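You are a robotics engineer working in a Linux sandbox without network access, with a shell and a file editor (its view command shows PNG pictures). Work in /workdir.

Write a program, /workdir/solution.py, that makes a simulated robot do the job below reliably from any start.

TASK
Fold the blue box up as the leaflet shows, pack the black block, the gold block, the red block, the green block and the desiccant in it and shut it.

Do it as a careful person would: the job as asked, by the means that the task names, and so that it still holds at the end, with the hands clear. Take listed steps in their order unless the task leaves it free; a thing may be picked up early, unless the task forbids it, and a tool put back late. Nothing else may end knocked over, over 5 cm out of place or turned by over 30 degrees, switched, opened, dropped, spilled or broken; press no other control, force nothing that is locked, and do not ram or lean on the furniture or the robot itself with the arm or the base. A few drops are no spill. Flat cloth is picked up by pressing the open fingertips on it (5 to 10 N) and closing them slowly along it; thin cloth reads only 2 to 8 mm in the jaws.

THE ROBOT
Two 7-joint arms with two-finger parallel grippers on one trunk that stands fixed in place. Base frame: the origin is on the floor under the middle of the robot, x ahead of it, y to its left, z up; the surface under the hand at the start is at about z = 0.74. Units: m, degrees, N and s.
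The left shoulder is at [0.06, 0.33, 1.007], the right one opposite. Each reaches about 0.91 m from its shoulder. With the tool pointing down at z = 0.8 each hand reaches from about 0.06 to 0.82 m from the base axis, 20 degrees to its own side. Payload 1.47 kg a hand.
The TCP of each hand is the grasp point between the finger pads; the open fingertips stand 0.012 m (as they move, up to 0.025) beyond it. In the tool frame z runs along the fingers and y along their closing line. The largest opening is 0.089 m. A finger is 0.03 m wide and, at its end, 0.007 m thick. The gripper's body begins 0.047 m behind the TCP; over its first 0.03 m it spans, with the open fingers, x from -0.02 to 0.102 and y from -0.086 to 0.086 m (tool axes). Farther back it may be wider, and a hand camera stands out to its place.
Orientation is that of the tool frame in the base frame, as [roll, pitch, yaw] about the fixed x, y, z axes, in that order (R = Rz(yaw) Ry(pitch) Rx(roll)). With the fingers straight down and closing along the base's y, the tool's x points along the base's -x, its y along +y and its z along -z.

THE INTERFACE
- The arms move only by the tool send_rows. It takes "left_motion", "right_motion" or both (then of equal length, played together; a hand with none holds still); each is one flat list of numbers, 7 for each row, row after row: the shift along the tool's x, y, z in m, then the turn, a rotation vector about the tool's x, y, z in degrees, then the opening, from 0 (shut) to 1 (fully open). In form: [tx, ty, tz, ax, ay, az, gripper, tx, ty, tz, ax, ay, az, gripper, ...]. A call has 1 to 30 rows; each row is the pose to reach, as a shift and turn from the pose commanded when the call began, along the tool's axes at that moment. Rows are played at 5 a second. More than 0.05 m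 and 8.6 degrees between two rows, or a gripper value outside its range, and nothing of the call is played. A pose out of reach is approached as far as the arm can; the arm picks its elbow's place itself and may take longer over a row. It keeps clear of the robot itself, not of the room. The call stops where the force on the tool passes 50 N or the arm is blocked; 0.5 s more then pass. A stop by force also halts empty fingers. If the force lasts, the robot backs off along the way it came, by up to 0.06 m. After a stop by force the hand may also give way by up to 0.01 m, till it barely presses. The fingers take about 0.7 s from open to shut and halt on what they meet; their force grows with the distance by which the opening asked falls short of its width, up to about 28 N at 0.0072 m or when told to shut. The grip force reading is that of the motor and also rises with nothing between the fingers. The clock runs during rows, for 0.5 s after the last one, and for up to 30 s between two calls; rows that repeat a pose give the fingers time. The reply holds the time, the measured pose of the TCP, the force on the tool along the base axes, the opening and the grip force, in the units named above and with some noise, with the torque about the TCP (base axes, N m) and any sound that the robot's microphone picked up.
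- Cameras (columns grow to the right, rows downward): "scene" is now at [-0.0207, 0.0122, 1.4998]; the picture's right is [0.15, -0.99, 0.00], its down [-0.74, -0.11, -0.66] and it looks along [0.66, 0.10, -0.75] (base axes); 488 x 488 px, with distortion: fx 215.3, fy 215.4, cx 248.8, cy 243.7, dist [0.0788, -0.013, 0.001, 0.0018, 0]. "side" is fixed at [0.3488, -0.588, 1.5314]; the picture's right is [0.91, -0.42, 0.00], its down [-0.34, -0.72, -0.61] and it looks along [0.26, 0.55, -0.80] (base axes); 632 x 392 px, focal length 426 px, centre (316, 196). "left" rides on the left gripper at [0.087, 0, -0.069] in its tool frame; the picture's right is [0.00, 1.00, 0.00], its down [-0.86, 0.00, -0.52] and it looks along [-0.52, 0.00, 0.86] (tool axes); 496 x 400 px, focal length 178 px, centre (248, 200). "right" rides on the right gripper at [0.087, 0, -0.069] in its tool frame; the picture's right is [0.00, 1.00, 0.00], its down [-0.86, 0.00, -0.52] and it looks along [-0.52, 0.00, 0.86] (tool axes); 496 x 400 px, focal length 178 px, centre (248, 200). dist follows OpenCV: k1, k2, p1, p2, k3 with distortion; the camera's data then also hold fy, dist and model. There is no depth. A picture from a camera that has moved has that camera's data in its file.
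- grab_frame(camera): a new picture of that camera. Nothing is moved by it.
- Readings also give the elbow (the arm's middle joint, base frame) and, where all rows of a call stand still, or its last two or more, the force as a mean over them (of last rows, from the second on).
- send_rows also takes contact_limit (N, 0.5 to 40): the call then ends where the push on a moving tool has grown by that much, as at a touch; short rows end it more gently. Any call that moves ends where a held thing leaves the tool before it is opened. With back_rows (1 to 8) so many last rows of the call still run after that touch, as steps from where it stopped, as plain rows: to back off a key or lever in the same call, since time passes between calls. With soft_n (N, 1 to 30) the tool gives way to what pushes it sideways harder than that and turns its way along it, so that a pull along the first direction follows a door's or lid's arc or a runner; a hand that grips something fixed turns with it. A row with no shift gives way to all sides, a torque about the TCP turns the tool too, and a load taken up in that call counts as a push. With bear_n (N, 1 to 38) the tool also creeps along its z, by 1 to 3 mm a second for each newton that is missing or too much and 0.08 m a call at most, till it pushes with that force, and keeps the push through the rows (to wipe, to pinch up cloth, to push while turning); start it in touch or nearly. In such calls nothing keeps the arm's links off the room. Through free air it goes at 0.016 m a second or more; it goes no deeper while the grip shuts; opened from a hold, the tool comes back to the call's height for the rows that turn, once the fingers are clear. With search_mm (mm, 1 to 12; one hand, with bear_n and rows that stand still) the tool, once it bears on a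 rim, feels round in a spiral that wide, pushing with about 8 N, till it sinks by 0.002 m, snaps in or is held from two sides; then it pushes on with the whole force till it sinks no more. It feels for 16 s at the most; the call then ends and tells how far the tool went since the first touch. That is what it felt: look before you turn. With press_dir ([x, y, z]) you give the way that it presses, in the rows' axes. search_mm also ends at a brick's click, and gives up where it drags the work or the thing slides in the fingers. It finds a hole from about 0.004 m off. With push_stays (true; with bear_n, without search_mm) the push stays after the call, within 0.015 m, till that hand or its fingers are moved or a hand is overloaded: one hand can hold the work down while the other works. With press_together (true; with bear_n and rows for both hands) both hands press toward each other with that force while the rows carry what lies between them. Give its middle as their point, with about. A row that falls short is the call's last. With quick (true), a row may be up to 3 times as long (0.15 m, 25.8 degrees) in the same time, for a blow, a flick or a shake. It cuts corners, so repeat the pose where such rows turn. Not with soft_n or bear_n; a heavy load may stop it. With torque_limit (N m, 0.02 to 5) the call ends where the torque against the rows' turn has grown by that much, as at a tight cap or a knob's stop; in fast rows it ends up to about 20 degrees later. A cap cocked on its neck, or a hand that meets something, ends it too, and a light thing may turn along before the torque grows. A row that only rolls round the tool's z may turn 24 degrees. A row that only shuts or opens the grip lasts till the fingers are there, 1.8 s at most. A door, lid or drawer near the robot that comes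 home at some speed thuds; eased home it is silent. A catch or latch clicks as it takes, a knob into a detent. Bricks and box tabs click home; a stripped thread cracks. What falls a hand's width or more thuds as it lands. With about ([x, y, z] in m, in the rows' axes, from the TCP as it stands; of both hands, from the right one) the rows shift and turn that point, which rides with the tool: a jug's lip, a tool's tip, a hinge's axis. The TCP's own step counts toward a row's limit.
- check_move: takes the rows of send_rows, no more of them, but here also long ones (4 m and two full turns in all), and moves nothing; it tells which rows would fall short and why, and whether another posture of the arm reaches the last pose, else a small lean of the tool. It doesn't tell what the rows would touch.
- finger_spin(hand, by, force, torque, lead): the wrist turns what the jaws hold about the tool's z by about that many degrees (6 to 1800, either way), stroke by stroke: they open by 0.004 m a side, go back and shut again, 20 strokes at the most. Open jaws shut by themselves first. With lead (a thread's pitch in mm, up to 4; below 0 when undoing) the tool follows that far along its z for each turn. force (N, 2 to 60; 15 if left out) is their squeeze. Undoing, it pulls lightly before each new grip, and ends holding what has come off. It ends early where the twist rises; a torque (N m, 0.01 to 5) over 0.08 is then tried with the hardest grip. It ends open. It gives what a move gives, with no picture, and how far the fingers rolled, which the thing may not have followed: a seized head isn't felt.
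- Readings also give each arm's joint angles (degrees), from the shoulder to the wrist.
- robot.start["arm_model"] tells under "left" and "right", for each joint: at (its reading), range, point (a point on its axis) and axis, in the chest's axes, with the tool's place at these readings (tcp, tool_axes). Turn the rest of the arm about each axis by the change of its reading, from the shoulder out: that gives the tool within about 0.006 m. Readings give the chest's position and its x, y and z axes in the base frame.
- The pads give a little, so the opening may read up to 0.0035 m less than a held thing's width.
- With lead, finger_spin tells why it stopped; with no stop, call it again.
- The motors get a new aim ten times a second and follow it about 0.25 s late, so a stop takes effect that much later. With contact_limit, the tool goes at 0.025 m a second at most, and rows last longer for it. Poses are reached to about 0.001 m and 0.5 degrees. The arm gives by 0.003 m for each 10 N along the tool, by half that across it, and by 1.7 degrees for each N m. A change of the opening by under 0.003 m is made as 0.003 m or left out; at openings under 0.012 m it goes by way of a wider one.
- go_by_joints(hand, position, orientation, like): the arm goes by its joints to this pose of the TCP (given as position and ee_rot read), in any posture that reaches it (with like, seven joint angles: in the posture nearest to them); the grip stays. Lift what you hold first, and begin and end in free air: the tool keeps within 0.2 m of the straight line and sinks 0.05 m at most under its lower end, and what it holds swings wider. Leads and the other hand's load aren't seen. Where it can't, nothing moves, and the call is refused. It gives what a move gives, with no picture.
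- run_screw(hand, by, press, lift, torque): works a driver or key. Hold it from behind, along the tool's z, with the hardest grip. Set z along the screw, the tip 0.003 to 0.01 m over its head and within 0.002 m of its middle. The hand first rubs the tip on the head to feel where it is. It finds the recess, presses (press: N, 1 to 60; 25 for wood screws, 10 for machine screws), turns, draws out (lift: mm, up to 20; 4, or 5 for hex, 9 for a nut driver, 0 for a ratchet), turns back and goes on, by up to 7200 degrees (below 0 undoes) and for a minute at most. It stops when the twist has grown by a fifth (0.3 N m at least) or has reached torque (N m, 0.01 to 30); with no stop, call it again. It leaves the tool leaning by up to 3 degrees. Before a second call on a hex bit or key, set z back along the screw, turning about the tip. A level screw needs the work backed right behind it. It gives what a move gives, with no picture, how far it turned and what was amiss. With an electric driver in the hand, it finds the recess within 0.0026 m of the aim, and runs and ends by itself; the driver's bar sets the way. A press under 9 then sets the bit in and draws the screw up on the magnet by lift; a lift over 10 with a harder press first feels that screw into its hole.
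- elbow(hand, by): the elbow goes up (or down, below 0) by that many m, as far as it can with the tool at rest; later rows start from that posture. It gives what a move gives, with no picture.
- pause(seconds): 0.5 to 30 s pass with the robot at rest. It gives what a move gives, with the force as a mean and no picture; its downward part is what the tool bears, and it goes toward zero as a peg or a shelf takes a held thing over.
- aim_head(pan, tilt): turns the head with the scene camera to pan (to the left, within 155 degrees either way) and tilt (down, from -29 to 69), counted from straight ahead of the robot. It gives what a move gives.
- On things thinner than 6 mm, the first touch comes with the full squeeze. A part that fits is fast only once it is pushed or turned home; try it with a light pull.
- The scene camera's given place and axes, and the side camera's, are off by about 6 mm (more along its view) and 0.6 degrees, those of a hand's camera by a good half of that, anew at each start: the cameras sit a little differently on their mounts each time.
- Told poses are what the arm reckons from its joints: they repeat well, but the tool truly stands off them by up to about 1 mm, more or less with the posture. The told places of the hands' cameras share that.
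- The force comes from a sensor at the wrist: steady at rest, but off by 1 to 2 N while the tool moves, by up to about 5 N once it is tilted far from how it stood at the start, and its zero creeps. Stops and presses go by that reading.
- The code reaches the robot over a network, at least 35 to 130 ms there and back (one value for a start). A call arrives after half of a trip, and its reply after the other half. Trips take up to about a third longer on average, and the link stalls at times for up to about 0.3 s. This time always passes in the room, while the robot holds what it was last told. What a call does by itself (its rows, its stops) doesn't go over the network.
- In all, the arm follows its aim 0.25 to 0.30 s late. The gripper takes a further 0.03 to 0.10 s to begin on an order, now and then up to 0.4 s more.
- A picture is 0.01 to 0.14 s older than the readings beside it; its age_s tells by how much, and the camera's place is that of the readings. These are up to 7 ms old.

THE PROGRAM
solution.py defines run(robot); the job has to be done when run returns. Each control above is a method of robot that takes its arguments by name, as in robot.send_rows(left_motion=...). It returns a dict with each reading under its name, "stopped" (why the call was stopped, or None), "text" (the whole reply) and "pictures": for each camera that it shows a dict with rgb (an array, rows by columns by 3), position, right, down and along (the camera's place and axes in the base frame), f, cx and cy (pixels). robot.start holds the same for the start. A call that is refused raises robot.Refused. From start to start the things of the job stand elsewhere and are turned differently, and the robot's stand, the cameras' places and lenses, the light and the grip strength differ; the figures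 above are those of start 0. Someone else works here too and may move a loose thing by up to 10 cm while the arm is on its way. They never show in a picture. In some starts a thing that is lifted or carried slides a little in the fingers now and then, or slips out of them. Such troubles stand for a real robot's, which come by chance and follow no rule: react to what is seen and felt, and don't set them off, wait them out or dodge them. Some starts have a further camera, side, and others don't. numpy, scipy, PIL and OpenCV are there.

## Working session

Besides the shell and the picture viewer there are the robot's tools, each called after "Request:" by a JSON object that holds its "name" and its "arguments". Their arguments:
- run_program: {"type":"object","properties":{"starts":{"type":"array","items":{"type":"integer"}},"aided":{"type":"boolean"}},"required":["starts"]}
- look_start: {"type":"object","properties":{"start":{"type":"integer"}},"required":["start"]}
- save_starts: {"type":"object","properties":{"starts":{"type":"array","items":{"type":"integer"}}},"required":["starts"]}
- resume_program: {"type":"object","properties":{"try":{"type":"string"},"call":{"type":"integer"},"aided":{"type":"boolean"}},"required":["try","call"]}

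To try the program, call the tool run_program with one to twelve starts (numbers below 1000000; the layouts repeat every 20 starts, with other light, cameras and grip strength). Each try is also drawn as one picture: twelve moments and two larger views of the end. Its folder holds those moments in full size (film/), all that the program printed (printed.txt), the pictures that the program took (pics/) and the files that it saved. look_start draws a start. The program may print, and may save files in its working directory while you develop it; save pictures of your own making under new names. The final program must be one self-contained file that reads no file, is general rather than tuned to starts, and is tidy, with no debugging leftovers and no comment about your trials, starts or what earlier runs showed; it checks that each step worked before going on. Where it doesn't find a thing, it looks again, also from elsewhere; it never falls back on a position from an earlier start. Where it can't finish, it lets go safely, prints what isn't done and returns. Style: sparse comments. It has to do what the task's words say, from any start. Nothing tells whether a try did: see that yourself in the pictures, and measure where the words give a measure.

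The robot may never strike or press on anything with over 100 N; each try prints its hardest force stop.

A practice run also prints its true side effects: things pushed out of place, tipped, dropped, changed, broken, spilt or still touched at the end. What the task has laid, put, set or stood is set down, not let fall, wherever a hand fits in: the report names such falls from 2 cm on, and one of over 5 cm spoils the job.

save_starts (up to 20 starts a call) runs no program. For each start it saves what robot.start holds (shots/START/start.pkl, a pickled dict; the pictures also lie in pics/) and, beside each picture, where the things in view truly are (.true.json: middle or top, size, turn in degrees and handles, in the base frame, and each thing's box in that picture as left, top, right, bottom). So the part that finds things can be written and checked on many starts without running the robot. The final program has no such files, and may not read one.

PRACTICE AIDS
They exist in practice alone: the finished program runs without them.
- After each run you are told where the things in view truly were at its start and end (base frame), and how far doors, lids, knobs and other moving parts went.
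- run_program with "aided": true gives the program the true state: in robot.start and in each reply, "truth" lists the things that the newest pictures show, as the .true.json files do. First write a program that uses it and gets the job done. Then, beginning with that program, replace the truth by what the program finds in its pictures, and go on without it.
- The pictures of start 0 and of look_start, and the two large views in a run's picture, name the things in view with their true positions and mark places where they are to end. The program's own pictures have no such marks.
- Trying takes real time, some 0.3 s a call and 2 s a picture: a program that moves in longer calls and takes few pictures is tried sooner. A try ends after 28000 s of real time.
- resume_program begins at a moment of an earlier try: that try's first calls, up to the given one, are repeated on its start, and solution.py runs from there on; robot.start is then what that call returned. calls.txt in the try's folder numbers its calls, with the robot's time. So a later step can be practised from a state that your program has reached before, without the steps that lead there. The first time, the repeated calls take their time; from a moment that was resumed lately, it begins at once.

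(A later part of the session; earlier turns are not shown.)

Request:
{"name": "run_program", "arguments": {"starts": [38,39,41,42,45,49,51,53,1004,2017,3010,4016]}}

```text
start 38: the program ran to its end; ended at 775 s after 514 calls; force stops 0; side effects: none; picture: runs/060_start38/film.png
truly, at the start (base frame, m): blue box middle [0.497, -0.004, 0.741], turned -168.0 degrees; black block middle [0.67, 0.124, 0.758], turned 103.0 degrees; blue box inside top [0.498, -0.006, 0.743], turned -168.0 degrees; gold block middle [0.695, 0.024, 0.758], turned -127.0 degrees; red block middle [0.7, -0.067, 0.758], turned -77.0 degrees; green block middle [0.693, -0.258, 0.758], turned -107.0 degrees; desiccant middle [0.703, -0.139, 0.754], turned 49.0 degrees; blue box inner wall middle [0.463, 0.159, 0.741], turned to 0.0 degrees (shut 90.0, open 0.0); blue box wall top middle [0.469, 0.132, 0.741], turned to -0.0 degrees (shut 90.0, open 0.0); blue box front wall middle [0.474, 0.104, 0.741], turned to -0.0 degrees (shut 90.0, open 0.0); blue box left front ear middle [0.578, 0.127, 0.741], turned to -0.0 degrees (shut 90.0, open 0.0); blue box right front ear middle [0.37, 0.084, 0.741], turned to -0.0 degrees (shut 90.0, open 0.0); blue box left side middle [0.601, 0.017, 0.741], turned to 0.0 degrees (shut 90.0, open 0.0); blue box right side middle [0.393, -0.026, 0.741], turned to 0.0 degrees (shut 90.0, open 0.0); blue box right lid wing middle [0.448, -0.24, 0.741], turned to 0.0 degrees (shut 90.0, open 0.0); blue box right back ear middle [0.416, -0.135, 0.741], turned to 0.0 degrees (shut 90.0, open 0.0)
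truly, at the end (base frame, m): blue box middle [0.499, -0.028, 0.741], turned 178.0 degrees; black block middle [0.543, 0.001, 0.761], turned 89.0 degrees; blue box inside top [0.499, -0.03, 0.743], turned 178.0 degrees; gold block middle [0.543, -0.069, 0.761], turned -91.0 degrees; red block middle [0.492, 0.002, 0.761], turned -91.0 degrees; green block middle [0.495, -0.066, 0.761], turned -1.0 degrees; desiccant middle [0.448, -0.031, 0.757], turned 89.0 degrees; blue box wall top middle [0.501, 0.055, 0.791], turned to 88.9 degrees (shut 90.0, open 0.0); blue box front wall middle [0.501, 0.059, 0.766], turned to 89.4 degrees (shut 90.0, open 0.0); blue box inner wall middle [0.501, 0.051, 0.766], turned to 90.3 degrees (shut 90.0, open 0.0); blue box lid flap middle [0.501, 0.047, 0.764], turned to 90.6 degrees (shut 90.0, open 0.0); blue box right front ear middle [0.449, 0.057, 0.766], turned to 89.6 degrees (shut 90.0, open 0.0); blue box left front ear middle [0.554, 0.054, 0.766], turned to 89.6 degrees (shut 90.0, open 0.0); blue box back wall middle [0.496, -0.115, 0.766], turned to 90.6 degrees (shut 90.0, open 0.0); blue box lid middle [0.499, -0.033, 0.787], turned to 91.8 degrees (shut 90.0, open 0.0); blue box left back ear middle [0.551, -0.112, 0.766], turned to 92.3 degrees (shut 90.0, open 0.0)
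truly, parts that move: blue box inner wall turns from 90 (shut) to 0 (open) degrees: 0 at the start, -9 to 108.3 on the way, 90.3 at the end; blue box wall top turns from 90 (shut) to 0 (open) degrees: -0 at the start, -0 to 96.7 on the way, 88.9 at the end; blue box front wall turns from 90 (shut) to 0 (open) degrees: -0 at the start, -0.1 to 90.6 on the way, 89.4 at the end; blue box left front ear turns from 90 (shut) to 0 (open) degrees: -0 at the start, -27.9 to 143.3 on the way, 89.6 at the end; blue box right front ear turns from 90 (shut) to 0 (open) degrees: -0 at the start, -24.4 to 140.8 on the way, 89.6 at the end; blue box left side turns from 90 (shut) to 0 (open) degrees: 0 at the start, 0 to 146.8 on the way, 89.1 at the end; blue box right side turns from 90 (shut) to 0 (open) degrees: 0 at the start, 0 to 145 on the way, 89.1 at the end; blue box right lid wing turns from 90 (shut) to 0 (open) degrees: 0 at the start, 0 to 91.1 on the way, 87.8 at the end

start 39: the program ran to its end; ended at 793 s after 516 calls; force stops 0; side effects: none; picture: runs/060_start39/film.png
truly, at the start (base frame, m): blue box middle [0.526, 0.065, 0.741], turned 168.0 degrees; black block middle [0.716, 0.178, 0.758], turned -58.0 degrees; blue box inside top [0.526, 0.063, 0.743], turned 168.0 degrees; gold block middle [0.713, -0.179, 0.758], turned 1.0 degrees; red block middle [0.789, 0.192, 0.758], turned 79.0 degrees; green block middle [0.74, -0.052, 0.758], turned -108.0 degrees; desiccant middle [0.632, -0.298, 0.754], turned 92.0 degrees; blue box left lid wing middle [0.575, -0.171, 0.741], turned to 0.0 degrees (shut 90.0, open 0.0); blue box right front ear middle [0.446, 0.197, 0.741], turned to -0.0 degrees (shut 90.0, open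 0.0); blue box lid middle [0.481, -0.148, 0.741], turned to 0.0 degrees (shut 90.0, open 0.0); blue box right side middle [0.422, 0.087, 0.741], turned to 0.0 degrees (shut 90.0, open 0.0); blue box lid flap middle [0.46, -0.247, 0.741], turned to 0.0 degrees (shut 90.0, open 0.0); blue box front wall middle [0.549, 0.174, 0.741], turned to -0.0 degrees (shut 90.0, open 0.0); blue box left back ear middle [0.607, -0.065, 0.741], turned to 0.0 degrees (shut 90.0, open 0.0); blue box wall top middle [0.555, 0.201, 0.741], turned to -0.0 degrees (shut 90.0, open 0.0); blue box inner wall middle [0.561, 0.228, 0.741], turned to 0.0 degrees (shut 90.0, open 0.0)
truly, at the end (base frame, m): blue box middle [0.502, 0.027, 0.741], turned -180.0 degrees; black block middle [0.543, 0.058, 0.761], turned -90.0 degrees; blue box inside top [0.502, 0.025, 0.743], turned -180.0 degrees; gold block middle [0.545, -0.01, 0.761], turned 1.0 degrees; red block middle [0.495, 0.058, 0.761], turned 91.0 degrees; green block middle [0.497, -0.011, 0.761], turned -89.0 degrees; desiccant middle [0.453, 0.023, 0.757], turned 112.0 degrees; blue box wall top middle [0.501, 0.111, 0.79], turned to 93.7 degrees (shut 90.0, open 0.0); blue box front wall middle [0.501, 0.114, 0.766], turned to 89.4 degrees (shut 90.0, open 0.0); blue box inner wall middle [0.501, 0.107, 0.766], turned to 85.5 degrees (shut 90.0, open 0.0); blue box lid flap middle [0.501, 0.104, 0.766], turned to 89.5 degrees (shut 90.0, open 0.0); blue box right front ear middle [0.449, 0.11, 0.766], turned to 89.6 degrees (shut 90.0, open 0.0); blue box left front ear middle [0.554, 0.111, 0.766], turned to 89.6 degrees (shut 90.0, open 0.0); blue box lid middle [0.502, 0.023, 0.788], turned to 90.8 degrees (shut 90.0, open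 0.0); blue box back wall middle [0.502, -0.059, 0.766], turned to 90.6 degrees (shut 90.0, open 0.0); blue box left back ear middle [0.556, -0.054, 0.766], turned to 93.7 degrees (shut 90.0, open 0.0)
truly, parts that move: blue box left lid wing turns from 90 (shut) to 0 (open) degrees: 0 at the start, 0 to 98.5 on the way, 87.8 at the end; blue box right front ear turns from 90 (shut) to 0 (open) degrees: -0 at the start, -37.3 to 142.1 on the way, 89.6 at the end; blue box lid turns from 90 (shut) to 0 (open) degrees: 0 at the start, -0.3 to 90.8 on the way, 90.8 at the end; blue box right side turns from 90 (shut) to 0 (open) degrees: 0 at the start, 0 to 149 on the way, 89.7 at the end; blue box lid flap turns from 90 (shut) to 0 (open) degrees: 0 at the start, -6.2 to 153.6 on the way, 89.5 at the end; blue box front wall turns from 90 (shut) to 0 (open) degrees: -0 at the start, -0.1 to 90.6 on the way, 89.4 at the end; blue box left back ear turns from 90 (shut) to 0 (open) degrees: 0 at the start, -42.9 to 164.2 on the way, 93.7 at the end; blue box wall top turns from 90 (shut) to 0 (open) degrees: -0 at the start, -0 to 97.2 on the way, 93.7 at the end

start 41: the program ran to its end; ended at 846 s after 544 calls; force stops 1, the hardest at 56 N; side effects: none; picture: runs/060_start41/film.png
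truly, at the start (base frame, m): blue box middle [0.372, 0.157, 0.741], turned 178.0 degrees; black block middle [0.628, 0.39, 0.758], turned -79.0 degrees; blue box inside top [0.372, 0.156, 0.743], turned 178.0 degrees; gold block middle [0.587, 0.058, 0.758], turned -169.0 degrees; red block middle [0.538, 0.341, 0.758], turned -128.0 degrees; green block middle [0.584, -0.02, 0.758], turned -177.0 degrees; desiccant middle [0.578, -0.097, 0.754], turned -42.0 degrees; blue box left lid wing middle [0.46, -0.066, 0.741], turned to 0.0 degrees (shut 90.0, open 0.0); blue box left back ear middle [0.474, 0.043, 0.741], turned to 0.0 degrees (shut 90.0, open 0.0); blue box inner wall middle [0.378, 0.324, 0.741], turned to 0.0 degrees (shut 90.0, open 0.0); blue box wall top middle [0.377, 0.296, 0.741], turned to -0.0 degrees (shut 90.0, open 0.0); blue box front wall middle [0.376, 0.269, 0.741], turned to -0.0 degrees (shut 90.0, open 0.0); blue box left front ear middle [0.482, 0.266, 0.741], turned to -0.0 degrees (shut 90.0, open 0.0); box leaflet middle [0.739, 0.077, 0.873], turned -90.0 degrees; blue box lid middle [0.365, -0.06, 0.741], turned to 0.0 degrees (shut 90.0, open 0.0); blue box back wall middle [0.368, 0.046, 0.741], turned to -0.0 degrees (shut 90.0, open 0.0)
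truly, at the end (base frame, m): blue box middle [0.381, 0.158, 0.741], turned 176.0 degrees; black block middle [0.426, 0.185, 0.761], turned 176.0 degrees; blue box inside top [0.381, 0.157, 0.743], turned 176.0 degrees; gold block middle [0.419, 0.117, 0.761], turned 176.0 degrees; red block middle [0.378, 0.189, 0.761], turned -94.0 degrees; green block middle [0.374, 0.121, 0.761], turned -93.0 degrees; desiccant middle [0.331, 0.157, 0.757], turned -42.0 degrees; blue box wall top middle [0.387, 0.242, 0.791], turned to 89.7 degrees (shut 90.0, open 0.0); blue box front wall middle [0.387, 0.245, 0.766], turned to 89.4 degrees (shut 90.0, open 0.0); blue box lid flap middle [0.386, 0.235, 0.768], turned to 90.2 degrees (shut 90.0, open 0.0); blue box inner wall middle [0.386, 0.238, 0.766], turned to 89.4 degrees (shut 90.0, open 0.0); blue box left front ear middle [0.439, 0.238, 0.766], turned to 89.6 degrees (shut 90.0, open 0.0); blue box right front ear middle [0.334, 0.245, 0.766], turned to 89.6 degrees (shut 90.0, open 0.0); blue box lid middle [0.381, 0.154, 0.789], turned to 90.2 degrees (shut 90.0, open 0.0); blue box back wall middle [0.376, 0.072, 0.766], turned to 90.6 degrees (shut 90.0, open 0.0); blue box left back ear middle [0.43, 0.073, 0.766], turned to 92.9 degrees (shut 90.0, open 0.0)
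truly, parts that move: blue box left lid wing turns from 90 (shut) to 0 (open) degrees: 0 at the start, 0 to 95.3 on the way, 87.8 at the end; blue box left back ear turns from 90 (shut) to 0 (open) degrees: 0 at the start, -68.9 to 162.8 on the way, 92.9 at the end; blue box inner wall turns from 90 (shut) to 0 (open) degrees: 0 at the start, -9.1 to 107.9 on the way, 89.4 at the end; blue box wall top turns from 90 (shut) to 0 (open) degrees: -0 at the start, -0 to 97.3 on the way, 89.7 at the end; blue box front wall turns from 90 (shut) to 0 (open) degrees: -0 at the start, -0.1 to 90.6 on the way, 89.4 at the end; blue box left front ear turns from 90 (shut) to 0 (open) degrees: -0 at the start, -68.9 to 146.2 on the way, 89.6 at the end; blue box lid turns from 90 (shut) to 0 (open) degrees: 0 at the start, -0.3 to 90.2 on the way, 90.2 at the end; blue box back wall turns from 90 (shut) to 0 (open) degrees: -0 at the start, -0.1 to 90.6 on the way, 90.6 at the end

start 42: the program ran to its end; ended at 810 s after 521 calls; force stops 0; side effects: none; picture: runs/060_start42/film.png
truly, at the start (base frame, m): blue box middle [0.479, -0.141, 0.741], turned 179.0 degrees; black block middle [0.626, 0.098, 0.758], turned 106.0 degrees; blue box inside top [0.479, -0.143, 0.743], turned 179.0 degrees; gold block middle [0.653, 0.012, 0.758], turned 106.0 degrees; red block middle [0.689, -0.064, 0.758], turned -86.0 degrees; green block middle [0.659, -0.206, 0.758], turned -115.0 degrees; desiccant middle [0.738, -0.33, 0.754], turned 6.0 degrees; blue box inner wall middle [0.482, 0.025, 0.741], turned to 0.0 degrees (shut 90.0, open 0.0); blue box wall top middle [0.482, -0.002, 0.741], turned to -0.0 degrees (shut 90.0, open 0.0); blue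 box front wall middle [0.481, -0.03, 0.741], turned to -0.0 degrees (shut 90.0, open 0.0); blue box right front ear middle [0.375, -0.027, 0.741], turned to -0.0 degrees (shut 90.0, open 0.0); blue box left front ear middle [0.587, -0.031, 0.741], turned to -0.0 degrees (shut 90.0, open 0.0); blue box right back ear middle [0.371, -0.25, 0.741], turned to 0.0 degrees (shut 90.0, open 0.0); blue box right lid wing middle [0.379, -0.36, 0.741], turned to 0.0 degrees (shut 90.0, open 0.0); blue box back wall middle [0.477, -0.252, 0.741], turned to -0.0 degrees (shut 90.0, open 0.0); blue box lid middle [0.475, -0.358, 0.741], turned to 0.0 degrees (shut 90.0, open 0.0)
truly, at the end (base frame, m): blue box middle [0.488, -0.154, 0.741], turned 178.0 degrees; black block middle [0.529, -0.123, 0.761], turned 89.0 degrees; blue box inside top [0.488, -0.156, 0.743], turned 178.0 degrees; gold block middle [0.528, -0.194, 0.761], turned 88.0 degrees; red block middle [0.482, -0.124, 0.761], turned -92.0 degrees; green block middle [0.484, -0.193, 0.761], turned 178.0 degrees; desiccant middle [0.435, -0.158, 0.757], turned 7.0 degrees; blue box wall top middle [0.49, -0.071, 0.791], turned to 89.4 degrees (shut 90.0, open 0.0); blue box front wall middle [0.49, -0.067, 0.766], turned to 89.4 degrees (shut 90.0, open 0.0); blue box lid flap middle [0.49, -0.078, 0.768], turned to 90.2 degrees (shut 90.0, open 0.0); blue box inner wall middle [0.49, -0.075, 0.766], turned to 89.7 degrees (shut 90.0, open 0.0); blue box right front ear middle [0.438, -0.069, 0.766], turned to 89.6 degrees (shut 90.0, open 0.0); blue box left front ear middle [0.543, -0.072, 0.766], turned to 89.6 degrees (shut 90.0, open 0.0); blue box lid middle [0.488, -0.159, 0.789], turned to 90.2 degrees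 (shut 90.0, open 0.0); blue box back wall middle [0.485, -0.24, 0.766], turned to 90.6 degrees (shut 90.0, open 0.0); blue box left back ear middle [0.539, -0.238, 0.766], turned to 92.5 degrees (shut 90.0, open 0.0)
truly, parts that move: blue box inner wall turns from 90 (shut) to 0 (open) degrees: 0 at the start, -9.1 to 108.8 on the way, 89.7 at the end; blue box wall top turns from 90 (shut) to 0 (open) degrees: -0 at the start, -0 to 97.1 on the way, 89.4 at the end; blue box front wall turns from 90 (shut) to 0 (open) degrees: -0 at the start, -0.1 to 90.6 on the way, 89.4 at the end; blue box right front ear turns from 90 (shut) to 0 (open) degrees: -0 at the start, -27.9 to 139.2 on the way, 89.6 at the end; blue box left front ear turns from 90 (shut) to 0 (open) degrees: -0 at the start, -47.1 to 138.5 on the way, 89.6 at the end; blue box right back ear turns from 90 (shut) to 0 (open) degrees: 0 at the start, -27.9 to 161.7 on the way, 92.2 at the end; blue box right lid wing turns from 90 (shut) to 0 (open) degrees: 0 at the start, 0 to 93.7 on the way, 87.7 at the end; blue box back wall turns from 90 (shut) to 0 (open) degrees: -0 at the start, -0 to 90.6 on the way, 90.6 at the end

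start 45: the program ran to its end; ended at 847 s after 522 calls; force stops 0; side effects: none; picture: runs/060_start45/film.png
truly, at the start (base frame, m): blue box middle [0.476, 0.2, 0.741], turned 166.0 degrees; black block middle [0.64, 0.052, 0.758], turned 158.0 degrees; blue box inside top [0.476, 0.199, 0.743], turned 166.0 degrees; gold block middle [0.628, 0.136, 0.758], turned -95.0 degrees; red block middle [0.659, 0.326, 0.758], turned 67.0 degrees; green block middle [0.644, -0.015, 0.758], turned -90.0 degrees; desiccant middle [0.615, -0.115, 0.754], turned 23.0 degrees; blue box lid flap middle [0.401, -0.11, 0.741], turned to 0.0 degrees (shut 90.0, open 0.0); blue box left lid wing middle [0.518, -0.037, 0.741], turned to 0.0 degrees (shut 90.0, open 0.0); blue box lid middle [0.425, -0.011, 0.741], turned to 0.0 degrees (shut 90.0, open 0.0); blue box right lid wing middle [0.331, 0.008, 0.741], turned to 0.0 degrees (shut 90.0, open 0.0); blue box back wall middle [0.45, 0.092, 0.741], turned to -0.0 degrees (shut 90.0, open 0.0); blue box left back ear middle [0.553, 0.068, 0.741], turned to 0.0 degrees (shut 90.0, open 0.0); blue box right back ear middle [0.347, 0.117, 0.741], turned to 0.0 degrees (shut 90.0, open 0.0); blue box right side middle [0.373, 0.225, 0.741], turned to 0.0 degrees (shut 90.0, open 0.0); blue box right front ear middle [0.399, 0.334, 0.741], turned to -0.0 degrees (shut 90.0, open 0.0)
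truly, at the end (base frame, m): blue box middle [0.431, 0.153, 0.741], turned -180.0 degrees; black block middle [0.47, 0.184, 0.761], turned 90.0 degrees; blue box inside top [0.431, 0.151, 0.743], turned -180.0 degrees; gold block middle [0.473, 0.116, 0.761], turned -89.0 degrees; red block middle [0.427, 0.184, 0.761], turned 91.0 degrees; green block middle [0.426, 0.114, 0.761], turned -179.0 degrees; desiccant middle [0.382, 0.15, 0.757], turned 22.0 degrees; blue box wall top middle [0.43, 0.236, 0.79], turned to 91.7 degrees (shut 90.0, open 0.0); blue box front wall middle [0.43, 0.24, 0.766], turned to 89.4 degrees (shut 90.0, open 0.0); blue box lid flap middle [0.43, 0.229, 0.768], turned to 89.9 degrees (shut 90.0, open 0.0); blue box inner wall middle [0.43, 0.233, 0.766], turned to 87.4 degrees (shut 90.0, open 0.0); blue box right front ear middle [0.378, 0.236, 0.766], turned to 89.6 degrees (shut 90.0, open 0.0); blue box left front ear middle [0.483, 0.236, 0.766], turned to 89.6 degrees (shut 90.0, open 0.0); blue box lid middle [0.431, 0.148, 0.789], turned to 90.4 degrees (shut 90.0, open 0.0); blue box back wall middle [0.431, 0.067, 0.766], turned to 90.6 degrees (shut 90.0, open 0.0); blue box left back ear middle [0.485, 0.071, 0.766], turned to 93.4 degrees (shut 90.0, open 0.0)
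truly, parts that move: blue box lid flap turns from 90 (shut) to 0 (open) degrees: 0 at the start, -5.3 to 152.2 on the way, 89.9 at the end; blue box left lid wing turns from 90 (shut) to 0 (open) degrees: 0 at the start, 0 to 97.1 on the way, 87.8 at the end; blue box lid turns from 90 (shut) to 0 (open) degrees: 0 at the start, -0.3 to 90.4 on the way, 90.4 at the end; blue box right lid wing turns from 90 (shut) to 0 (open) degrees: 0 at the start, 0 to 93.2 on the way, 87.8 at the end; blue box back wall turns from 90 (shut) to 0 (open) degrees: -0 at the start, -0 to 90.6 on the way, 90.6 at the end; blue box left back ear turns from 90 (shut) to 0 (open) degrees: 0 at the start, -60.3 to 164.3 on the way, 93.4 at the end; blue box right back ear turns from 90 (shut) to 0 (open) degrees: 0 at the start, -27.9 to 161.9 on the way, 92.5 at the end; blue box right side turns from 90 (shut) to 0 (open) degrees: 0 at the start, -0.1 to 146.7 on the way, 89.4 at the end

start 49: the program ran to its end; ended at 821 s after 539 calls; force stops 0; side effects: none; picture: runs/060_start49/film.png
truly, at the start (base frame, m): blue box middle [0.576, 0.147, 0.741], turned 170.0 degrees; black block middle [0.795, 0.248, 0.758], turned -159.0 degrees; blue box inside top [0.576, 0.145, 0.743], turned 170.0 degrees; gold block middle [0.733, 0.114, 0.758], turned 26.0 degrees; red block middle [0.762, -0.262, 0.758], turned -7.0 degrees; green block middle [0.721, 0.015, 0.758], turned 81.0 degrees; desiccant middle [0.741, -0.127, 0.754], turned 80.0 degrees; blue box right front ear middle [0.492, 0.276, 0.741], turned to -0.0 degrees (shut 90.0, open 0.0); blue box right side middle [0.472, 0.166, 0.741], turned to 0.0 degrees (shut 90.0, open 0.0); blue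 box lid flap middle [0.52, -0.167, 0.742], turned to -0.0 degrees (shut 90.0, open 0.0); blue box front wall middle [0.596, 0.256, 0.741], turned to -0.0 degrees (shut 90.0, open 0.0); blue box wall top middle [0.601, 0.284, 0.741], turned to -0.0 degrees (shut 90.0, open 0.0); blue box right lid wing middle [0.443, -0.053, 0.741], turned to 0.0 degrees (shut 90.0, open 0.0); blue box inner wall middle [0.606, 0.311, 0.741], turned to -0.0 degrees (shut 90.0, open 0.0); blue box lid middle [0.538, -0.067, 0.741], turned to 0.0 degrees (shut 90.0, open 0.0); blue box right back ear middle [0.453, 0.057, 0.741], turned to 0.0 degrees (shut 90.0, open 0.0)
truly, at the end (base frame, m): blue box middle [0.502, 0.042, 0.741], turned 180.0 degrees; black block middle [0.545, 0.07, 0.761], turned 179.0 degrees; blue box inside top [0.502, 0.041, 0.743], turned 180.0 degrees; gold block middle [0.542, 0.001, 0.761], turned -1.0 degrees; red block middle [0.499, 0.072, 0.761], turned -1.0 degrees; green block middle [0.497, 0.002, 0.761], turned 89.0 degrees; desiccant middle [0.453, 0.039, 0.757], turned 60.0 degrees; blue box wall top middle [0.503, 0.126, 0.79], turned to 93.4 degrees (shut 90.0, open 0.0); blue box lid flap middle [0.503, 0.119, 0.769], turned to 90.3 degrees (shut 90.0, open 0.0); blue box front wall middle [0.503, 0.129, 0.766], turned to 89.4 degrees (shut 90.0, open 0.0); blue box inner wall middle [0.503, 0.122, 0.766], turned to 85.7 degrees (shut 90.0, open 0.0); blue box left front ear middle [0.555, 0.125, 0.766], turned to 89.6 degrees (shut 90.0, open 0.0); blue box right front ear middle [0.45, 0.126, 0.766], turned to 89.6 degrees (shut 90.0, open 0.0); blue box lid middle [0.502, 0.038, 0.79], turned to 90.0 degrees (shut 90.0, open 0.0);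 blue box back wall middle [0.502, -0.044, 0.766], turned to 90.5 degrees (shut 90.0, open 0.0); blue box right back ear middle [0.448, -0.039, 0.766], turned to 92.7 degrees (shut 90.0, open 0.0)
truly, parts that move: blue box right front ear turns from 90 (shut) to 0 (open) degrees: -0 at the start, -63.7 to 143.8 on the way, 89.6 at the end; blue box right side turns from 90 (shut) to 0 (open) degrees: 0 at the start, -0.1 to 156.3 on the way, 90 at the end; blue box lid flap turns from 90 (shut) to 0 (open) degrees: -0 at the start, -3.9 to 146.9 on the way, 90.3 at the end; blue box front wall turns from 90 (shut) to 0 (open) degrees: -0 at the start, -0.1 to 90.6 on the way, 89.4 at the end; blue box wall top turns from 90 (shut) to 0 (open) degrees: -0 at the start, -0 to 97.4 on the way, 93.4 at the end; blue box right lid wing turns from 90 (shut) to 0 (open) degrees: 0 at the start, 0 to 94.8 on the way, 87.8 at the end; blue box inner wall turns from 90 (shut) to 0 (open) degrees: -0 at the start, -9.5 to 108.5 on the way, 85.7 at the end; blue box lid turns from 90 (shut) to 0 (open) degrees: 0 at the start, -0.3 to 90 on the way, 90 at the end

start 51: the program ran to its end; ended at 824 s after 538 calls; force stops 0; side effects: none; picture: runs/060_start51/film.png
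truly, at the start (base frame, m): blue box middle [0.411, -0.061, 0.741], turned 156.0 degrees; black block middle [0.625, 0.131, 0.758], turned -76.0 degrees; blue box inside top [0.41, -0.063, 0.743], turned 156.0 degrees; gold block middle [0.636, 0.009, 0.758], turned -76.0 degrees; red block middle [0.627, -0.303, 0.758], turned -100.0 degrees; green block middle [0.637, -0.115, 0.758], turned -69.0 degrees; desiccant middle [0.596, -0.231, 0.754], turned -67.0 degrees; blue box inner wall middle [0.477, 0.091, 0.741], turned to -0.0 degrees (shut 90.0, open 0.0); blue box wall top middle [0.466, 0.066, 0.741], turned to -0.0 degrees (shut 90.0, open 0.0); blue box front wall middle [0.455, 0.041, 0.741], turned to -0.0 degrees (shut 90.0, open 0.0); blue box right front ear middle [0.359, 0.084, 0.741], turned to -0.0 degrees (shut 90.0, open 0.0); blue box left front ear middle [0.553, -0.001, 0.741], turned to -0.0 degrees (shut 90.0, open 0.0); blue box right side middle [0.313, -0.019, 0.741], turned to -0.0 degrees (shut 90.0, open 0.0); blue box left lid wing middle [0.41, -0.302, 0.741], turned to 0.0 degrees (shut 90.0, open 0.0); blue box lid middle [0.324, -0.26, 0.741], turned to -0.0 degrees (shut 90.0, open 0.0); blue box back wall middle [0.366, -0.163, 0.741], turned to -0.0 degrees (shut 90.0, open 0.0)
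truly, at the end (base frame, m): blue box middle [0.409, -0.065, 0.741], turned 179.0 degrees; black block middle [0.452, -0.035, 0.761], turned -92.0 degrees; blue box inside top [0.409, -0.066, 0.743], turned 179.0 degrees; gold block middle [0.45, -0.103, 0.761], turned -91.0 degrees; red block middle [0.406, -0.033, 0.761], turned -92.0 degrees; green block middle [0.406, -0.102, 0.761], turned -1.0 degrees; desiccant middle [0.36, -0.066, 0.757], turned -67.0 degrees; blue box wall top middle [0.411, 0.019, 0.79], turned to 93.5 degrees (shut 90.0, open 0.0); blue box front wall middle [0.411, 0.022, 0.766], turned to 89.4 degrees (shut 90.0, open 0.0); blue box lid flap middle [0.411, 0.012, 0.767], turned to 89.8 degrees (shut 90.0, open 0.0); blue box inner wall middle [0.411, 0.015, 0.766], turned to 85.7 degrees (shut 90.0, open 0.0); blue box right front ear middle [0.358, 0.02, 0.766], turned to 89.6 degrees (shut 90.0, open 0.0); blue box left front ear middle [0.463, 0.018, 0.766], turned to 89.6 degrees (shut 90.0, open 0.0); blue box lid middle [0.409, -0.069, 0.789], turned to 90.5 degrees (shut 90.0, open 0.0); blue box back wall middle [0.407, -0.151, 0.766], turned to 90.6 degrees (shut 90.0, open 0.0); blue box right back ear middle [0.353, -0.145, 0.766], turned to 93.7 degrees (shut 90.0, open 0.0)
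truly, parts that move: blue box inner wall turns from 90 (shut) to 0 (open) degrees: -0 at the start, -10.1 to 109.1 on the way, 85.7 at the end; blue box wall top turns from 90 (shut) to 0 (open) degrees: -0 at the start, -0 to 97.4 on the way, 93.5 at the end; blue box front wall turns from 90 (shut) to 0 (open) degrees: -0 at the start, -0.1 to 90.6 on the way, 89.4 at the end; blue box right front ear turns from 90 (shut) to 0 (open) degrees: -0 at the start, -38.9 to 143.9 on the way, 89.6 at the end; blue box left front ear turns from 90 (shut) to 0 (open) degrees: -0 at the start, -56.8 to 139.9 on the way, 89.6 at the end; blue box right side turns from 90 (shut) to 0 (open) degrees: -0 at the start, -0 to 149.4 on the way, 89.8 at the end; blue box left lid wing turns from 90 (shut) to 0 (open) degrees: 0 at the start, 0 to 95.7 on the way, 87.8 at the end; blue box lid turns from 90 (shut) to 0 (open) degrees: -0 at the start, -0.3 to 90.5 on the way, 90.5 at the end

start 53: the program ran to its end; ended at 848 s after 532 calls; force stops 0; side effects: none; picture: runs/060_start53/film.png
truly, at the start (base frame, m): blue box middle [0.434, -0.059, 0.741], turned -164.0 degrees; black block middle [0.633, 0.175, 0.758], turned -179.0 degrees; blue box inside top [0.434, -0.061, 0.743], turned -164.0 degrees; gold block middle [0.629, 0.089, 0.758], turned -76.0 degrees; red block middle [0.636, -0.021, 0.758], turned 20.0 degrees; green block middle [0.633, -0.107, 0.758], turned -109.0 degrees; desiccant middle [0.642, -0.295, 0.754], turned 115.0 degrees; blue box lid middle [0.495, -0.268, 0.741], turned to 0.0 degrees (shut 90.0, open 0.0); blue box back wall middle [0.465, -0.166, 0.741], turned to -0.0 degrees (shut 90.0, open 0.0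); blue box left lid wing middle [0.588, -0.244, 0.741], turned to 0.0 degrees (shut 90.0, open 0.0); blue box right lid wing middle [0.403, -0.298, 0.741], turned to 0.0 degrees (shut 90.0, open 0.0); blue box left back ear middle [0.566, -0.136, 0.741], turned to 0.0 degrees (shut 90.0, open 0.0); blue box lid flap middle [0.523, -0.365, 0.741], turned to 0.0 degrees (shut 90.0, open 0.0); blue box right back ear middle [0.363, -0.195, 0.741], turned to 0.0 degrees (shut 90.0, open 0.0); blue box inner wall middle [0.387, 0.101, 0.741], turned to 0.0 degrees (shut 90.0, open 0.0); blue box wall top middle [0.394, 0.074, 0.741], turned to 0.0 degrees (shut 90.0, open 0.0)
truly, at the end (base frame, m): blue box middle [0.442, -0.063, 0.741], turned 178.0 degrees; black block middle [0.486, -0.033, 0.761], turned 178.0 degrees; blue box inside top [0.442, -0.065, 0.743], turned 178.0 degrees; gold block middle [0.483, -0.101, 0.761], turned -91.0 degrees; red block middle [0.439, -0.031, 0.761], turned -2.0 degrees; green block middle [0.436, -0.102, 0.761], turned 178.0 degrees; desiccant middle [0.392, -0.064, 0.757], turned 113.0 degrees; blue box wall top middle [0.445, 0.02, 0.791], turned to 89.2 degrees (shut 90.0, open 0.0); blue box front wall middle [0.445, 0.023, 0.766], turned to 89.4 degrees (shut 90.0, open 0.0); blue box lid flap middle [0.445, 0.013, 0.768], turned to 90.1 degrees (shut 90.0, open 0.0); blue box inner wall middle [0.445, 0.016, 0.766], turned to 89.9 degrees (shut 90.0, open 0.0); blue box right front ear middle [0.392, 0.021, 0.766], turned to 89.6 degrees (shut 90.0, open 0.0); blue box left front ear middle [0.497, 0.018, 0.766], turned to 89.6 degrees (shut 90.0, open 0.0); blue box lid middle [0.442, -0.068, 0.789], turned to 90.2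 degrees (shut 90.0, open 0.0); blue box back wall middle [0.44, -0.15, 0.766], turned to 90.6 degrees (shut 90.0, open 0.0); blue box left back ear middle [0.494, -0.146, 0.766], turned to 94.1 degrees (shut 90.0, open 0.0)
truly, parts that move: blue box lid turns from 90 (shut) to 0 (open) degrees: 0 at the start, -0.3 to 90.2 on the way, 90.2 at the end; blue box back wall turns from 90 (shut) to 0 (open) degrees: -0 at the start, -0 to 90.6 on the way, 90.6 at the end; blue box left lid wing turns from 90 (shut) to 0 (open) degrees: 0 at the start, 0 to 95.8 on the way, 87.8 at the end; blue box right lid wing turns from 90 (shut) to 0 (open) degrees: 0 at the start, 0 to 94.3 on the way, 87.7 at the end; blue box left back ear turns from 90 (shut) to 0 (open) degrees: 0 at the start, -45.5 to 164.7 on the way, 94.1 at the end; blue box lid flap turns from 90 (shut) to 0 (open) degrees: 0 at the start, -6 to 149.6 on the way, 90.1 at the end; blue box right back ear turns from 90 (shut) to 0 (open) degrees: 0 at the start, -27.9 to 161.9 on the way, 92.6 at the end; blue box inner wall turns from 90 (shut) to 0 (open) degrees: 0 at the start, -10.1 to 109 on the way, 89.9 at the end

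start 1004: the program ran to its end; ended at 789 s after 522 calls; force stops 0; side effects: none; picture: runs/060_start1004/film.png
truly, at the start (base frame, m): blue box middle [0.564, -0.011, 0.741], turned 167.0 degrees; black block middle [0.783, 0.258, 0.758], turned -31.0 degrees; blue box inside top [0.563, -0.012, 0.743], turned 167.0 degrees; gold block middle [0.787, 0.107, 0.758], turned -18.0 degrees; red block middle [0.795, 0.026, 0.758], turned -76.0 degrees; green block middle [0.787, -0.062, 0.758], turned -100.0 degrees; desiccant middle [0.786, -0.203, 0.754], turned 1.0 degrees; blue box right back ear middle [0.435, -0.094, 0.741], turned to 0.0 degrees (shut 90.0, open 0.0); blue box right lid wing middle [0.42, -0.204, 0.741], turned to 0.0 degrees (shut 90.0, open 0.0); blue box back wall middle [0.538, -0.119, 0.741], turned to -0.0 degrees (shut 90.0, open 0.0); blue box lid middle [0.514, -0.222, 0.741], turned to 0.0 degrees (shut 90.0, open 0.0); blue box right side middle [0.46, 0.013, 0.741], turned to 0.0 degrees (shut 90.0, open 0.0); blue box lid flap middle [0.491, -0.321, 0.741], turned to 0.0 degrees (shut 90.0, open 0.0); blue box left back ear middle [0.641, -0.143, 0.741], turned to 0.0 degrees (shut 90.0, open 0.0); blue box left lid wing middle [0.607, -0.247, 0.741], turned to 0.0 degrees (shut 90.0, open 0.0); blue box right front ear middle [0.486, 0.123, 0.741], turned to -0.0 degrees (shut 90.0, open 0.0)
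truly, at the end (base frame, m): blue box middle [0.545, -0.089, 0.741], turned 178.0 degrees; black block middle [0.589, -0.06, 0.761], turned -2.0 degrees; blue box inside top [0.545, -0.09, 0.743], turned 178.0 degrees; gold block middle [0.588, -0.129, 0.761], turned -2.0 degrees; red block middle [0.541, -0.057, 0.761], turned -92.0 degrees; green block middle [0.54, -0.126, 0.761], turned -92.0 degrees; desiccant middle [0.498, -0.09, 0.757], turned 1.0 degrees; blue box wall top middle [0.548, -0.005, 0.79], turned to 93.4 degrees (shut 90.0, open 0.0); blue box lid flap middle [0.548, -0.012, 0.769], turned to 90.3 degrees (shut 90.0, open 0.0); blue box front wall middle [0.548, -0.002, 0.766], turned to 89.4 degrees (shut 90.0, open 0.0); blue box inner wall middle [0.548, -0.009, 0.766], turned to 85.7 degrees (shut 90.0, open 0.0); blue box left front ear middle [0.601, -0.007, 0.766], turned to 89.6 degrees (shut 90.0, open 0.0); blue box right front ear middle [0.496, -0.003, 0.766], turned to 89.6 degrees (shut 90.0, open 0.0); blue box lid middle [0.545, -0.093, 0.79], turned to 90.0 degrees (shut 90.0, open 0.0); blue box back wall middle [0.542, -0.175, 0.766], turned to 90.5 degrees (shut 90.0, open 0.0); blue box left back ear middle [0.596, -0.172, 0.766], turned to 93.4 degrees (shut 90.0, open 0.0)
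truly, parts that move: blue box right back ear turns from 90 (shut) to 0 (open) degrees: 0 at the start, -41.9 to 160.4 on the way, 91.5 at the end; blue box right lid wing turns from 90 (shut) to 0 (open) degrees: 0 at the start, 0 to 94 on the way, 87.8 at the end; blue box back wall turns from 90 (shut) to 0 (open) degrees: -0 at the start, -0.1 to 90.6 on the way, 90.5 at the end; blue box lid turns from 90 (shut) to 0 (open) degrees: 0 at the start, -0.2 to 90 on the way, 90 at the end; blue box right side turns from 90 (shut) to 0 (open) degrees: 0 at the start, 0 to 150.2 on the way, 89.8 at the end; blue box lid flap turns from 90 (shut) to 0 (open) degrees: 0 at the start, -5 to 152.3 on the way, 90.3 at the end; blue box left back ear turns from 90 (shut) to 0 (open) degrees: 0 at the start, -62 to 165.8 on the way, 93.4 at the end; blue box left lid wing turns from 90 (shut) to 0 (open) degrees: 0 at the start, 0 to 96.1 on the way, 87.8 at the end

start 2017: the program ran to its end; ended at 825 s after 528 calls; force stops 0; side effects: none; picture: runs/060_start2017/film.png
truly, at the start (base frame, m): blue box middle [0.594, 0.075, 0.741], turned 164.0 degrees; black block middle [0.801, 0.211, 0.758], turned -161.0 degrees; blue box inside top [0.593, 0.073, 0.743], turned 164.0 degrees; gold block middle [0.792, 0.107, 0.758], turned -112.0 degrees; red block middle [0.793, 0.009, 0.758], turned 72.0 degrees; green block middle [0.789, -0.062, 0.758], turned -73.0 degrees; desiccant middle [0.779, -0.177, 0.754], turned 34.0 degrees; folded orange shirt middle [0.625, 0.488, 0.769], turned -89.0 degrees; blue box inner wall middle [0.64, 0.235, 0.741], turned to 0.0 degrees (shut 90.0, open 0.0); blue box right front ear middle [0.523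, 0.213, 0.741], turned to -0.0 degrees (shut 90.0, open 0.0); folded orange shirt middle [0.632, 0.491, 0.749], turned -91.0 degrees; blue box wall top middle [0.633, 0.209, 0.741], turned to -0.0 degrees (shut 90.0, open 0.0); blue box front wall middle [0.625, 0.182, 0.741], turned to -0.0 degrees (shut 90.0, open 0.0); blue box right lid wing middle [0.44, -0.11, 0.741], turned to 0.0 degrees (shut 90.0, open 0.0); blue box lid flap middle [0.504, -0.231, 0.741], turned to 0.0 degrees (shut 90.0, open 0.0); blue box lid middle [0.533, -0.134, 0.741], turned to 0.0 degrees (shut 90.0, open 0.0)
truly, at the end (base frame, m): blue box middle [0.545, -0.089, 0.741], turned 178.0 degrees; black block middle [0.587, -0.064, 0.761], turned 178.0 degrees; blue box inside top [0.545, -0.091, 0.743], turned 178.0 degrees; gold block middle [0.584, -0.132, 0.761], turned -92.0 degrees; red block middle [0.54, -0.06, 0.761], turned 88.0 degrees; green block middle [0.541, -0.13, 0.761], turned -92.0 degrees; desiccant middle [0.496, -0.093, 0.757], turned 34.0 degrees; blue box wall top middle [0.548, -0.006, 0.79], turned to 91.2 degrees (shut 90.0, open 0.0); blue box front wall middle [0.548, -0.003, 0.766], turned to 89.4 degrees (shut 90.0, open 0.0); blue box lid flap middle [0.547, -0.013, 0.767], turned to 89.7 degrees (shut 90.0, open 0.0); blue box inner wall middle [0.547, -0.01, 0.766], turned to 87.9 degrees (shut 90.0, open 0.0); blue box left front ear middle [0.6, -0.008, 0.766], turned to 89.6 degrees (shut 90.0, open 0.0); blue box right front ear middle [0.495, -0.004, 0.766], turned to 89.6 degrees (shut 90.0, open 0.0); blue box lid middle [0.545, -0.094, 0.789], turned to 90.6 degrees (shut 90.0, open 0.0); blue box back wall middle [0.542, -0.176, 0.766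], turned to 90.5 degrees (shut 90.0, open 0.0); blue box left back ear middle [0.596, -0.174, 0.766], turned to 91.3 degrees (shut 90.0, open 0.0)
truly, parts that move: blue box inner wall turns from 90 (shut) to 0 (open) degrees: 0 at the start, -10.1 to 108.9 on the way, 87.9 at the end; blue box right front ear turns from 90 (shut) to 0 (open) degrees: -0 at the start, -27.9 to 146 on the way, 89.6 at the end; blue box wall top turns from 90 (shut) to 0 (open) degrees: -0 at the start, -0 to 97.5 on the way, 91.2 at the end; blue box front wall turns from 90 (shut) to 0 (open) degrees: -0 at the start, -0.1 to 90.6 on the way, 89.4 at the end; blue box right lid wing turns from 90 (shut) to 0 (open) degrees: 0 at the start, -0.2 to 94.4 on the way, 87.8 at the end; blue box lid flap turns from 90 (shut) to 0 (open) degrees: 0 at the start, -4.1 to 153.4 on the way, 89.7 at the end; blue box lid turns from 90 (shut) to 0 (open) degrees: 0 at the start, -0.3 to 90.6 on the way, 90.6 at the end; blue box left front ear turns from 90 (shut) to 0 (open) degrees: -0 at the start, -45.6 to 141.4 on the way, 89.6 at the end

start 3010: the program ran to its end; ended at 822 s after 529 calls; force stops 0; side effects: none; picture: runs/060_start3010/film.png
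truly, at the start (base frame, m): blue box middle [0.46, 0.015, 0.741], turned 169.0 degrees; black block middle [0.695, 0.24, 0.758], turned -84.0 degrees; blue box inside top [0.46, 0.013, 0.743], turned 169.0 degrees; gold block middle [0.617, 0.202, 0.758], turned 144.0 degrees; red block middle [0.639, -0.275, 0.758], turned 136.0 degrees; green block middle [0.642, -0.09, 0.758], turned -64.0 degrees; desiccant middle [0.627, 0.078, 0.754], turned 75.0 degrees; blue box back wall middle [0.439, -0.095, 0.741], turned to -0.0 degrees (shut 90.0, open 0.0); blue box lid middle [0.419, -0.199, 0.741], turned to 0.0 degrees (shut 90.0, open 0.0); blue box left back ear middle [0.544, -0.114, 0.741], turned to 0.0 degrees (shut 90.0, open 0.0); blue box left lid wing middle [0.513, -0.22, 0.741], turned to 0.0 degrees (shut 90.0, open 0.0); blue box right back ear middle [0.335, -0.074, 0.741], turned to 0.0 degrees (shut 90.0, open 0.0); blue box right lid wing middle [0.324, -0.184, 0.741], turned to 0.0 degrees (shut 90.0, open 0.0); blue box lid flap middle [0.4, -0.298, 0.741], turned to 0.0 degrees (shut 90.0, open 0.0); blue box left side middle [0.565, -0.005, 0.741], turned to 0.0 degrees (shut 90.0, open 0.0); blue box right side middle [0.356, 0.035, 0.741], turned to 0.0 degrees (shut 90.0, open 0.0)
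truly, at the end (base frame, m): blue box middle [0.453, 0.012, 0.741], turned -179.0 degrees; black block middle [0.492, 0.042, 0.761], turned -89.0 degrees; blue box inside top [0.453, 0.01, 0.743], turned -179.0 degrees; gold block middle [0.496, -0.027, 0.761], turned -179.0 degrees; red block middle [0.449, 0.041, 0.761], turned 90.0 degrees; green block middle [0.45, -0.028, 0.761], turned -179.0 degrees; desiccant middle [0.403, 0.006, 0.757], turned 75.0 degrees; blue box wall top middle [0.452, 0.095, 0.79], turned to 91.9 degrees (shut 90.0, open 0.0); blue box front wall middle [0.452, 0.098, 0.766], turned to 89.4 degrees (shut 90.0, open 0.0); blue box inner wall middle [0.452, 0.091, 0.766], turned to 87.3 degrees (shut 90.0, open 0.0); blue box lid flap middle [0.452, 0.088, 0.767], turned to 89.5 degrees (shut 90.0, open 0.0); blue box right front ear middle [0.399, 0.094, 0.766], turned to 89.6 degrees (shut 90.0, open 0.0); blue box left front ear middle [0.504, 0.096, 0.766], turned to 89.6 degrees (shut 90.0, open 0.0); blue box lid middle [0.453, 0.007, 0.788], turned to 90.8 degrees (shut 90.0, open 0.0); blue box back wall middle [0.454, -0.075, 0.766], turned to 90.6 degrees (shut 90.0, open 0.0); blue box right back ear middle [0.4, -0.07, 0.766], turned to 94.1 degrees (shut 90.0, open 0.0)
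truly, parts that move: blue box back wall turns from 90 (shut) to 0 (open) degrees: -0 at the start, -0.1 to 90.6 on the way, 90.6 at the end; blue box lid turns from 90 (shut) to 0 (open) degrees: 0 at the start, -0.3 to 90.8 on the way, 90.8 at the end; blue box left back ear turns from 90 (shut) to 0 (open) degrees: 0 at the start, -49 to 161.6 on the way, 92.4 at the end; blue box left lid wing turns from 90 (shut) to 0 (open) degrees: 0 at the start, 0 to 96.8 on the way, 87.8 at the end; blue box right back ear turns from 90 (shut) to 0 (open) degrees: 0 at the start, -27.7 to 164.7 on the way, 94.1 at the end; blue box right lid wing turns from 90 (shut) to 0 (open) degrees: 0 at the start, 0 to 96.2 on the way, 87.8 at the end; blue box lid flap turns from 90 (shut) to 0 (open) degrees: 0 at the start, -5.1 to 149.3 on the way, 89.5 at the end; blue box left side turns from 90 (shut) to 0 (open) degrees: 0 at the start, 0 to 152.2 on the way, 90.1 at the end

start 4016: the program ran to its end; ended at 851 s after 540 calls; force stops 1, the hardest at 54 N; side effects: none; picture: runs/060_start4016/film.png
truly, at the start (base frame, m): blue box middle [0.417, 0.09, 0.741], turned 170.0 degrees; black block middle [0.786, 0.304, 0.758], turned -126.0 degrees; blue box inside top [0.417, 0.089, 0.743], turned 170.0 degrees; gold block middle [0.619, 0.245, 0.758], turned 72.0 degrees; red block middle [0.644, 0.173, 0.758], turned 107.0 degrees; green block middle [0.628, -0.026, 0.758], turned -62.0 degrees; desiccant middle [0.558, -0.171, 0.754], turned -13.0 degrees; blue box lid middle [0.378, -0.123, 0.741], turned to 0.0 degrees (shut 90.0, open 0.0); blue box right lid wing middle [0.283, -0.109, 0.741], turned to 0.0 degrees (shut 90.0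, open 0.0); blue box back wall middle [0.397, -0.019, 0.741], turned to -0.0 degrees (shut 90.0, open 0.0); blue box left lid wing middle [0.472, -0.144, 0.741], turned to 0.0 degrees (shut 90.0, open 0.0); blue box lid flap middle [0.36, -0.223, 0.741], turned to 0.0 degrees (shut 90.0, open 0.0); blue box right front ear middle [0.333, 0.22, 0.741], turned to -0.0 degrees (shut 90.0, open 0.0); blue box inner wall middle [0.447, 0.254, 0.741], turned to 0.0 degrees (shut 90.0, open 0.0); blue box wall top middle [0.442, 0.227, 0.741], turned to -0.0 degrees (shut 90.0, open 0.0); blue box right back ear middle [0.293, 0.0, 0.741], turned to 0.0 degrees (shut 90.0, open 0.0)
truly, at the end (base frame, m): blue box middle [0.416, 0.134, 0.741], turned -179.0 degrees; black block middle [0.459, 0.165, 0.761], turned -89.0 degrees; blue box inside top [0.417, 0.132, 0.743], turned -179.0 degrees; gold block middle [0.46, 0.096, 0.761], turned 91.0 degrees; red block middle [0.411, 0.165, 0.761], turned 91.0 degrees; green block middle [0.414, 0.097, 0.761], turned -179.0 degrees; desiccant middle [0.367, 0.13, 0.757], turned 9.0 degrees; blue box wall top middle [0.415, 0.218, 0.791], turned to 89.3 degrees (shut 90.0, open 0.0); blue box front wall middle [0.415, 0.221, 0.766], turned to 89.4 degrees (shut 90.0, open 0.0); blue box lid flap middle [0.415, 0.211, 0.767], turned to 89.8 degrees (shut 90.0, open 0.0); blue box inner wall middle [0.415, 0.214, 0.766], turned to 89.9 degrees (shut 90.0, open 0.0); blue box left front ear middle [0.468, 0.218, 0.766], turned to 89.6 degrees (shut 90.0, open 0.0); blue box right front ear middle [0.363, 0.217, 0.766], turned to 89.6 degrees (shut 90.0, open 0.0); blue box lid middle [0.417, 0.13, 0.789], turned to 90.5 degrees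 (shut 90.0, open 0.0); blue box back wall middle [0.418, 0.048, 0.766], turned to 90.5 degrees (shut 90.0, open 0.0); blue box left back ear middle [0.472, 0.053, 0.766], turned to 93.5 degrees (shut 90.0, open 0.0)
truly, parts that move: blue box lid turns from 90 (shut) to 0 (open) degrees: 0 at the start, -0.2 to 90.5 on the way, 90.5 at the end; blue box right lid wing turns from 90 (shut) to 0 (open) degrees: 0 at the start, -0.1 to 96.6 on the way, 87.7 at the end; blue box back wall turns from 90 (shut) to 0 (open) degrees: -0 at the start, -0 to 90.6 on the way, 90.5 at the end; blue box left lid wing turns from 90 (shut) to 0 (open) degrees: 0 at the start, 0 to 93.3 on the way, 87.8 at the end; blue box lid flap turns from 90 (shut) to 0 (open) degrees: 0 at the start, -5.2 to 150.8 on the way, 89.8 at the end; blue box right front ear turns from 90 (shut) to 0 (open) degrees: -0 at the start, -27.3 to 140.6 on the way, 89.6 at the end; blue box inner wall turns from 90 (shut) to 0 (open) degrees: 0 at the start, -10.5 to 108.6 on the way, 89.9 at the end; blue box wall top turns from 90 (shut) to 0 (open) degrees: -0 at the start, -0 to 97.7 on the way, 89.3 at the end
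```

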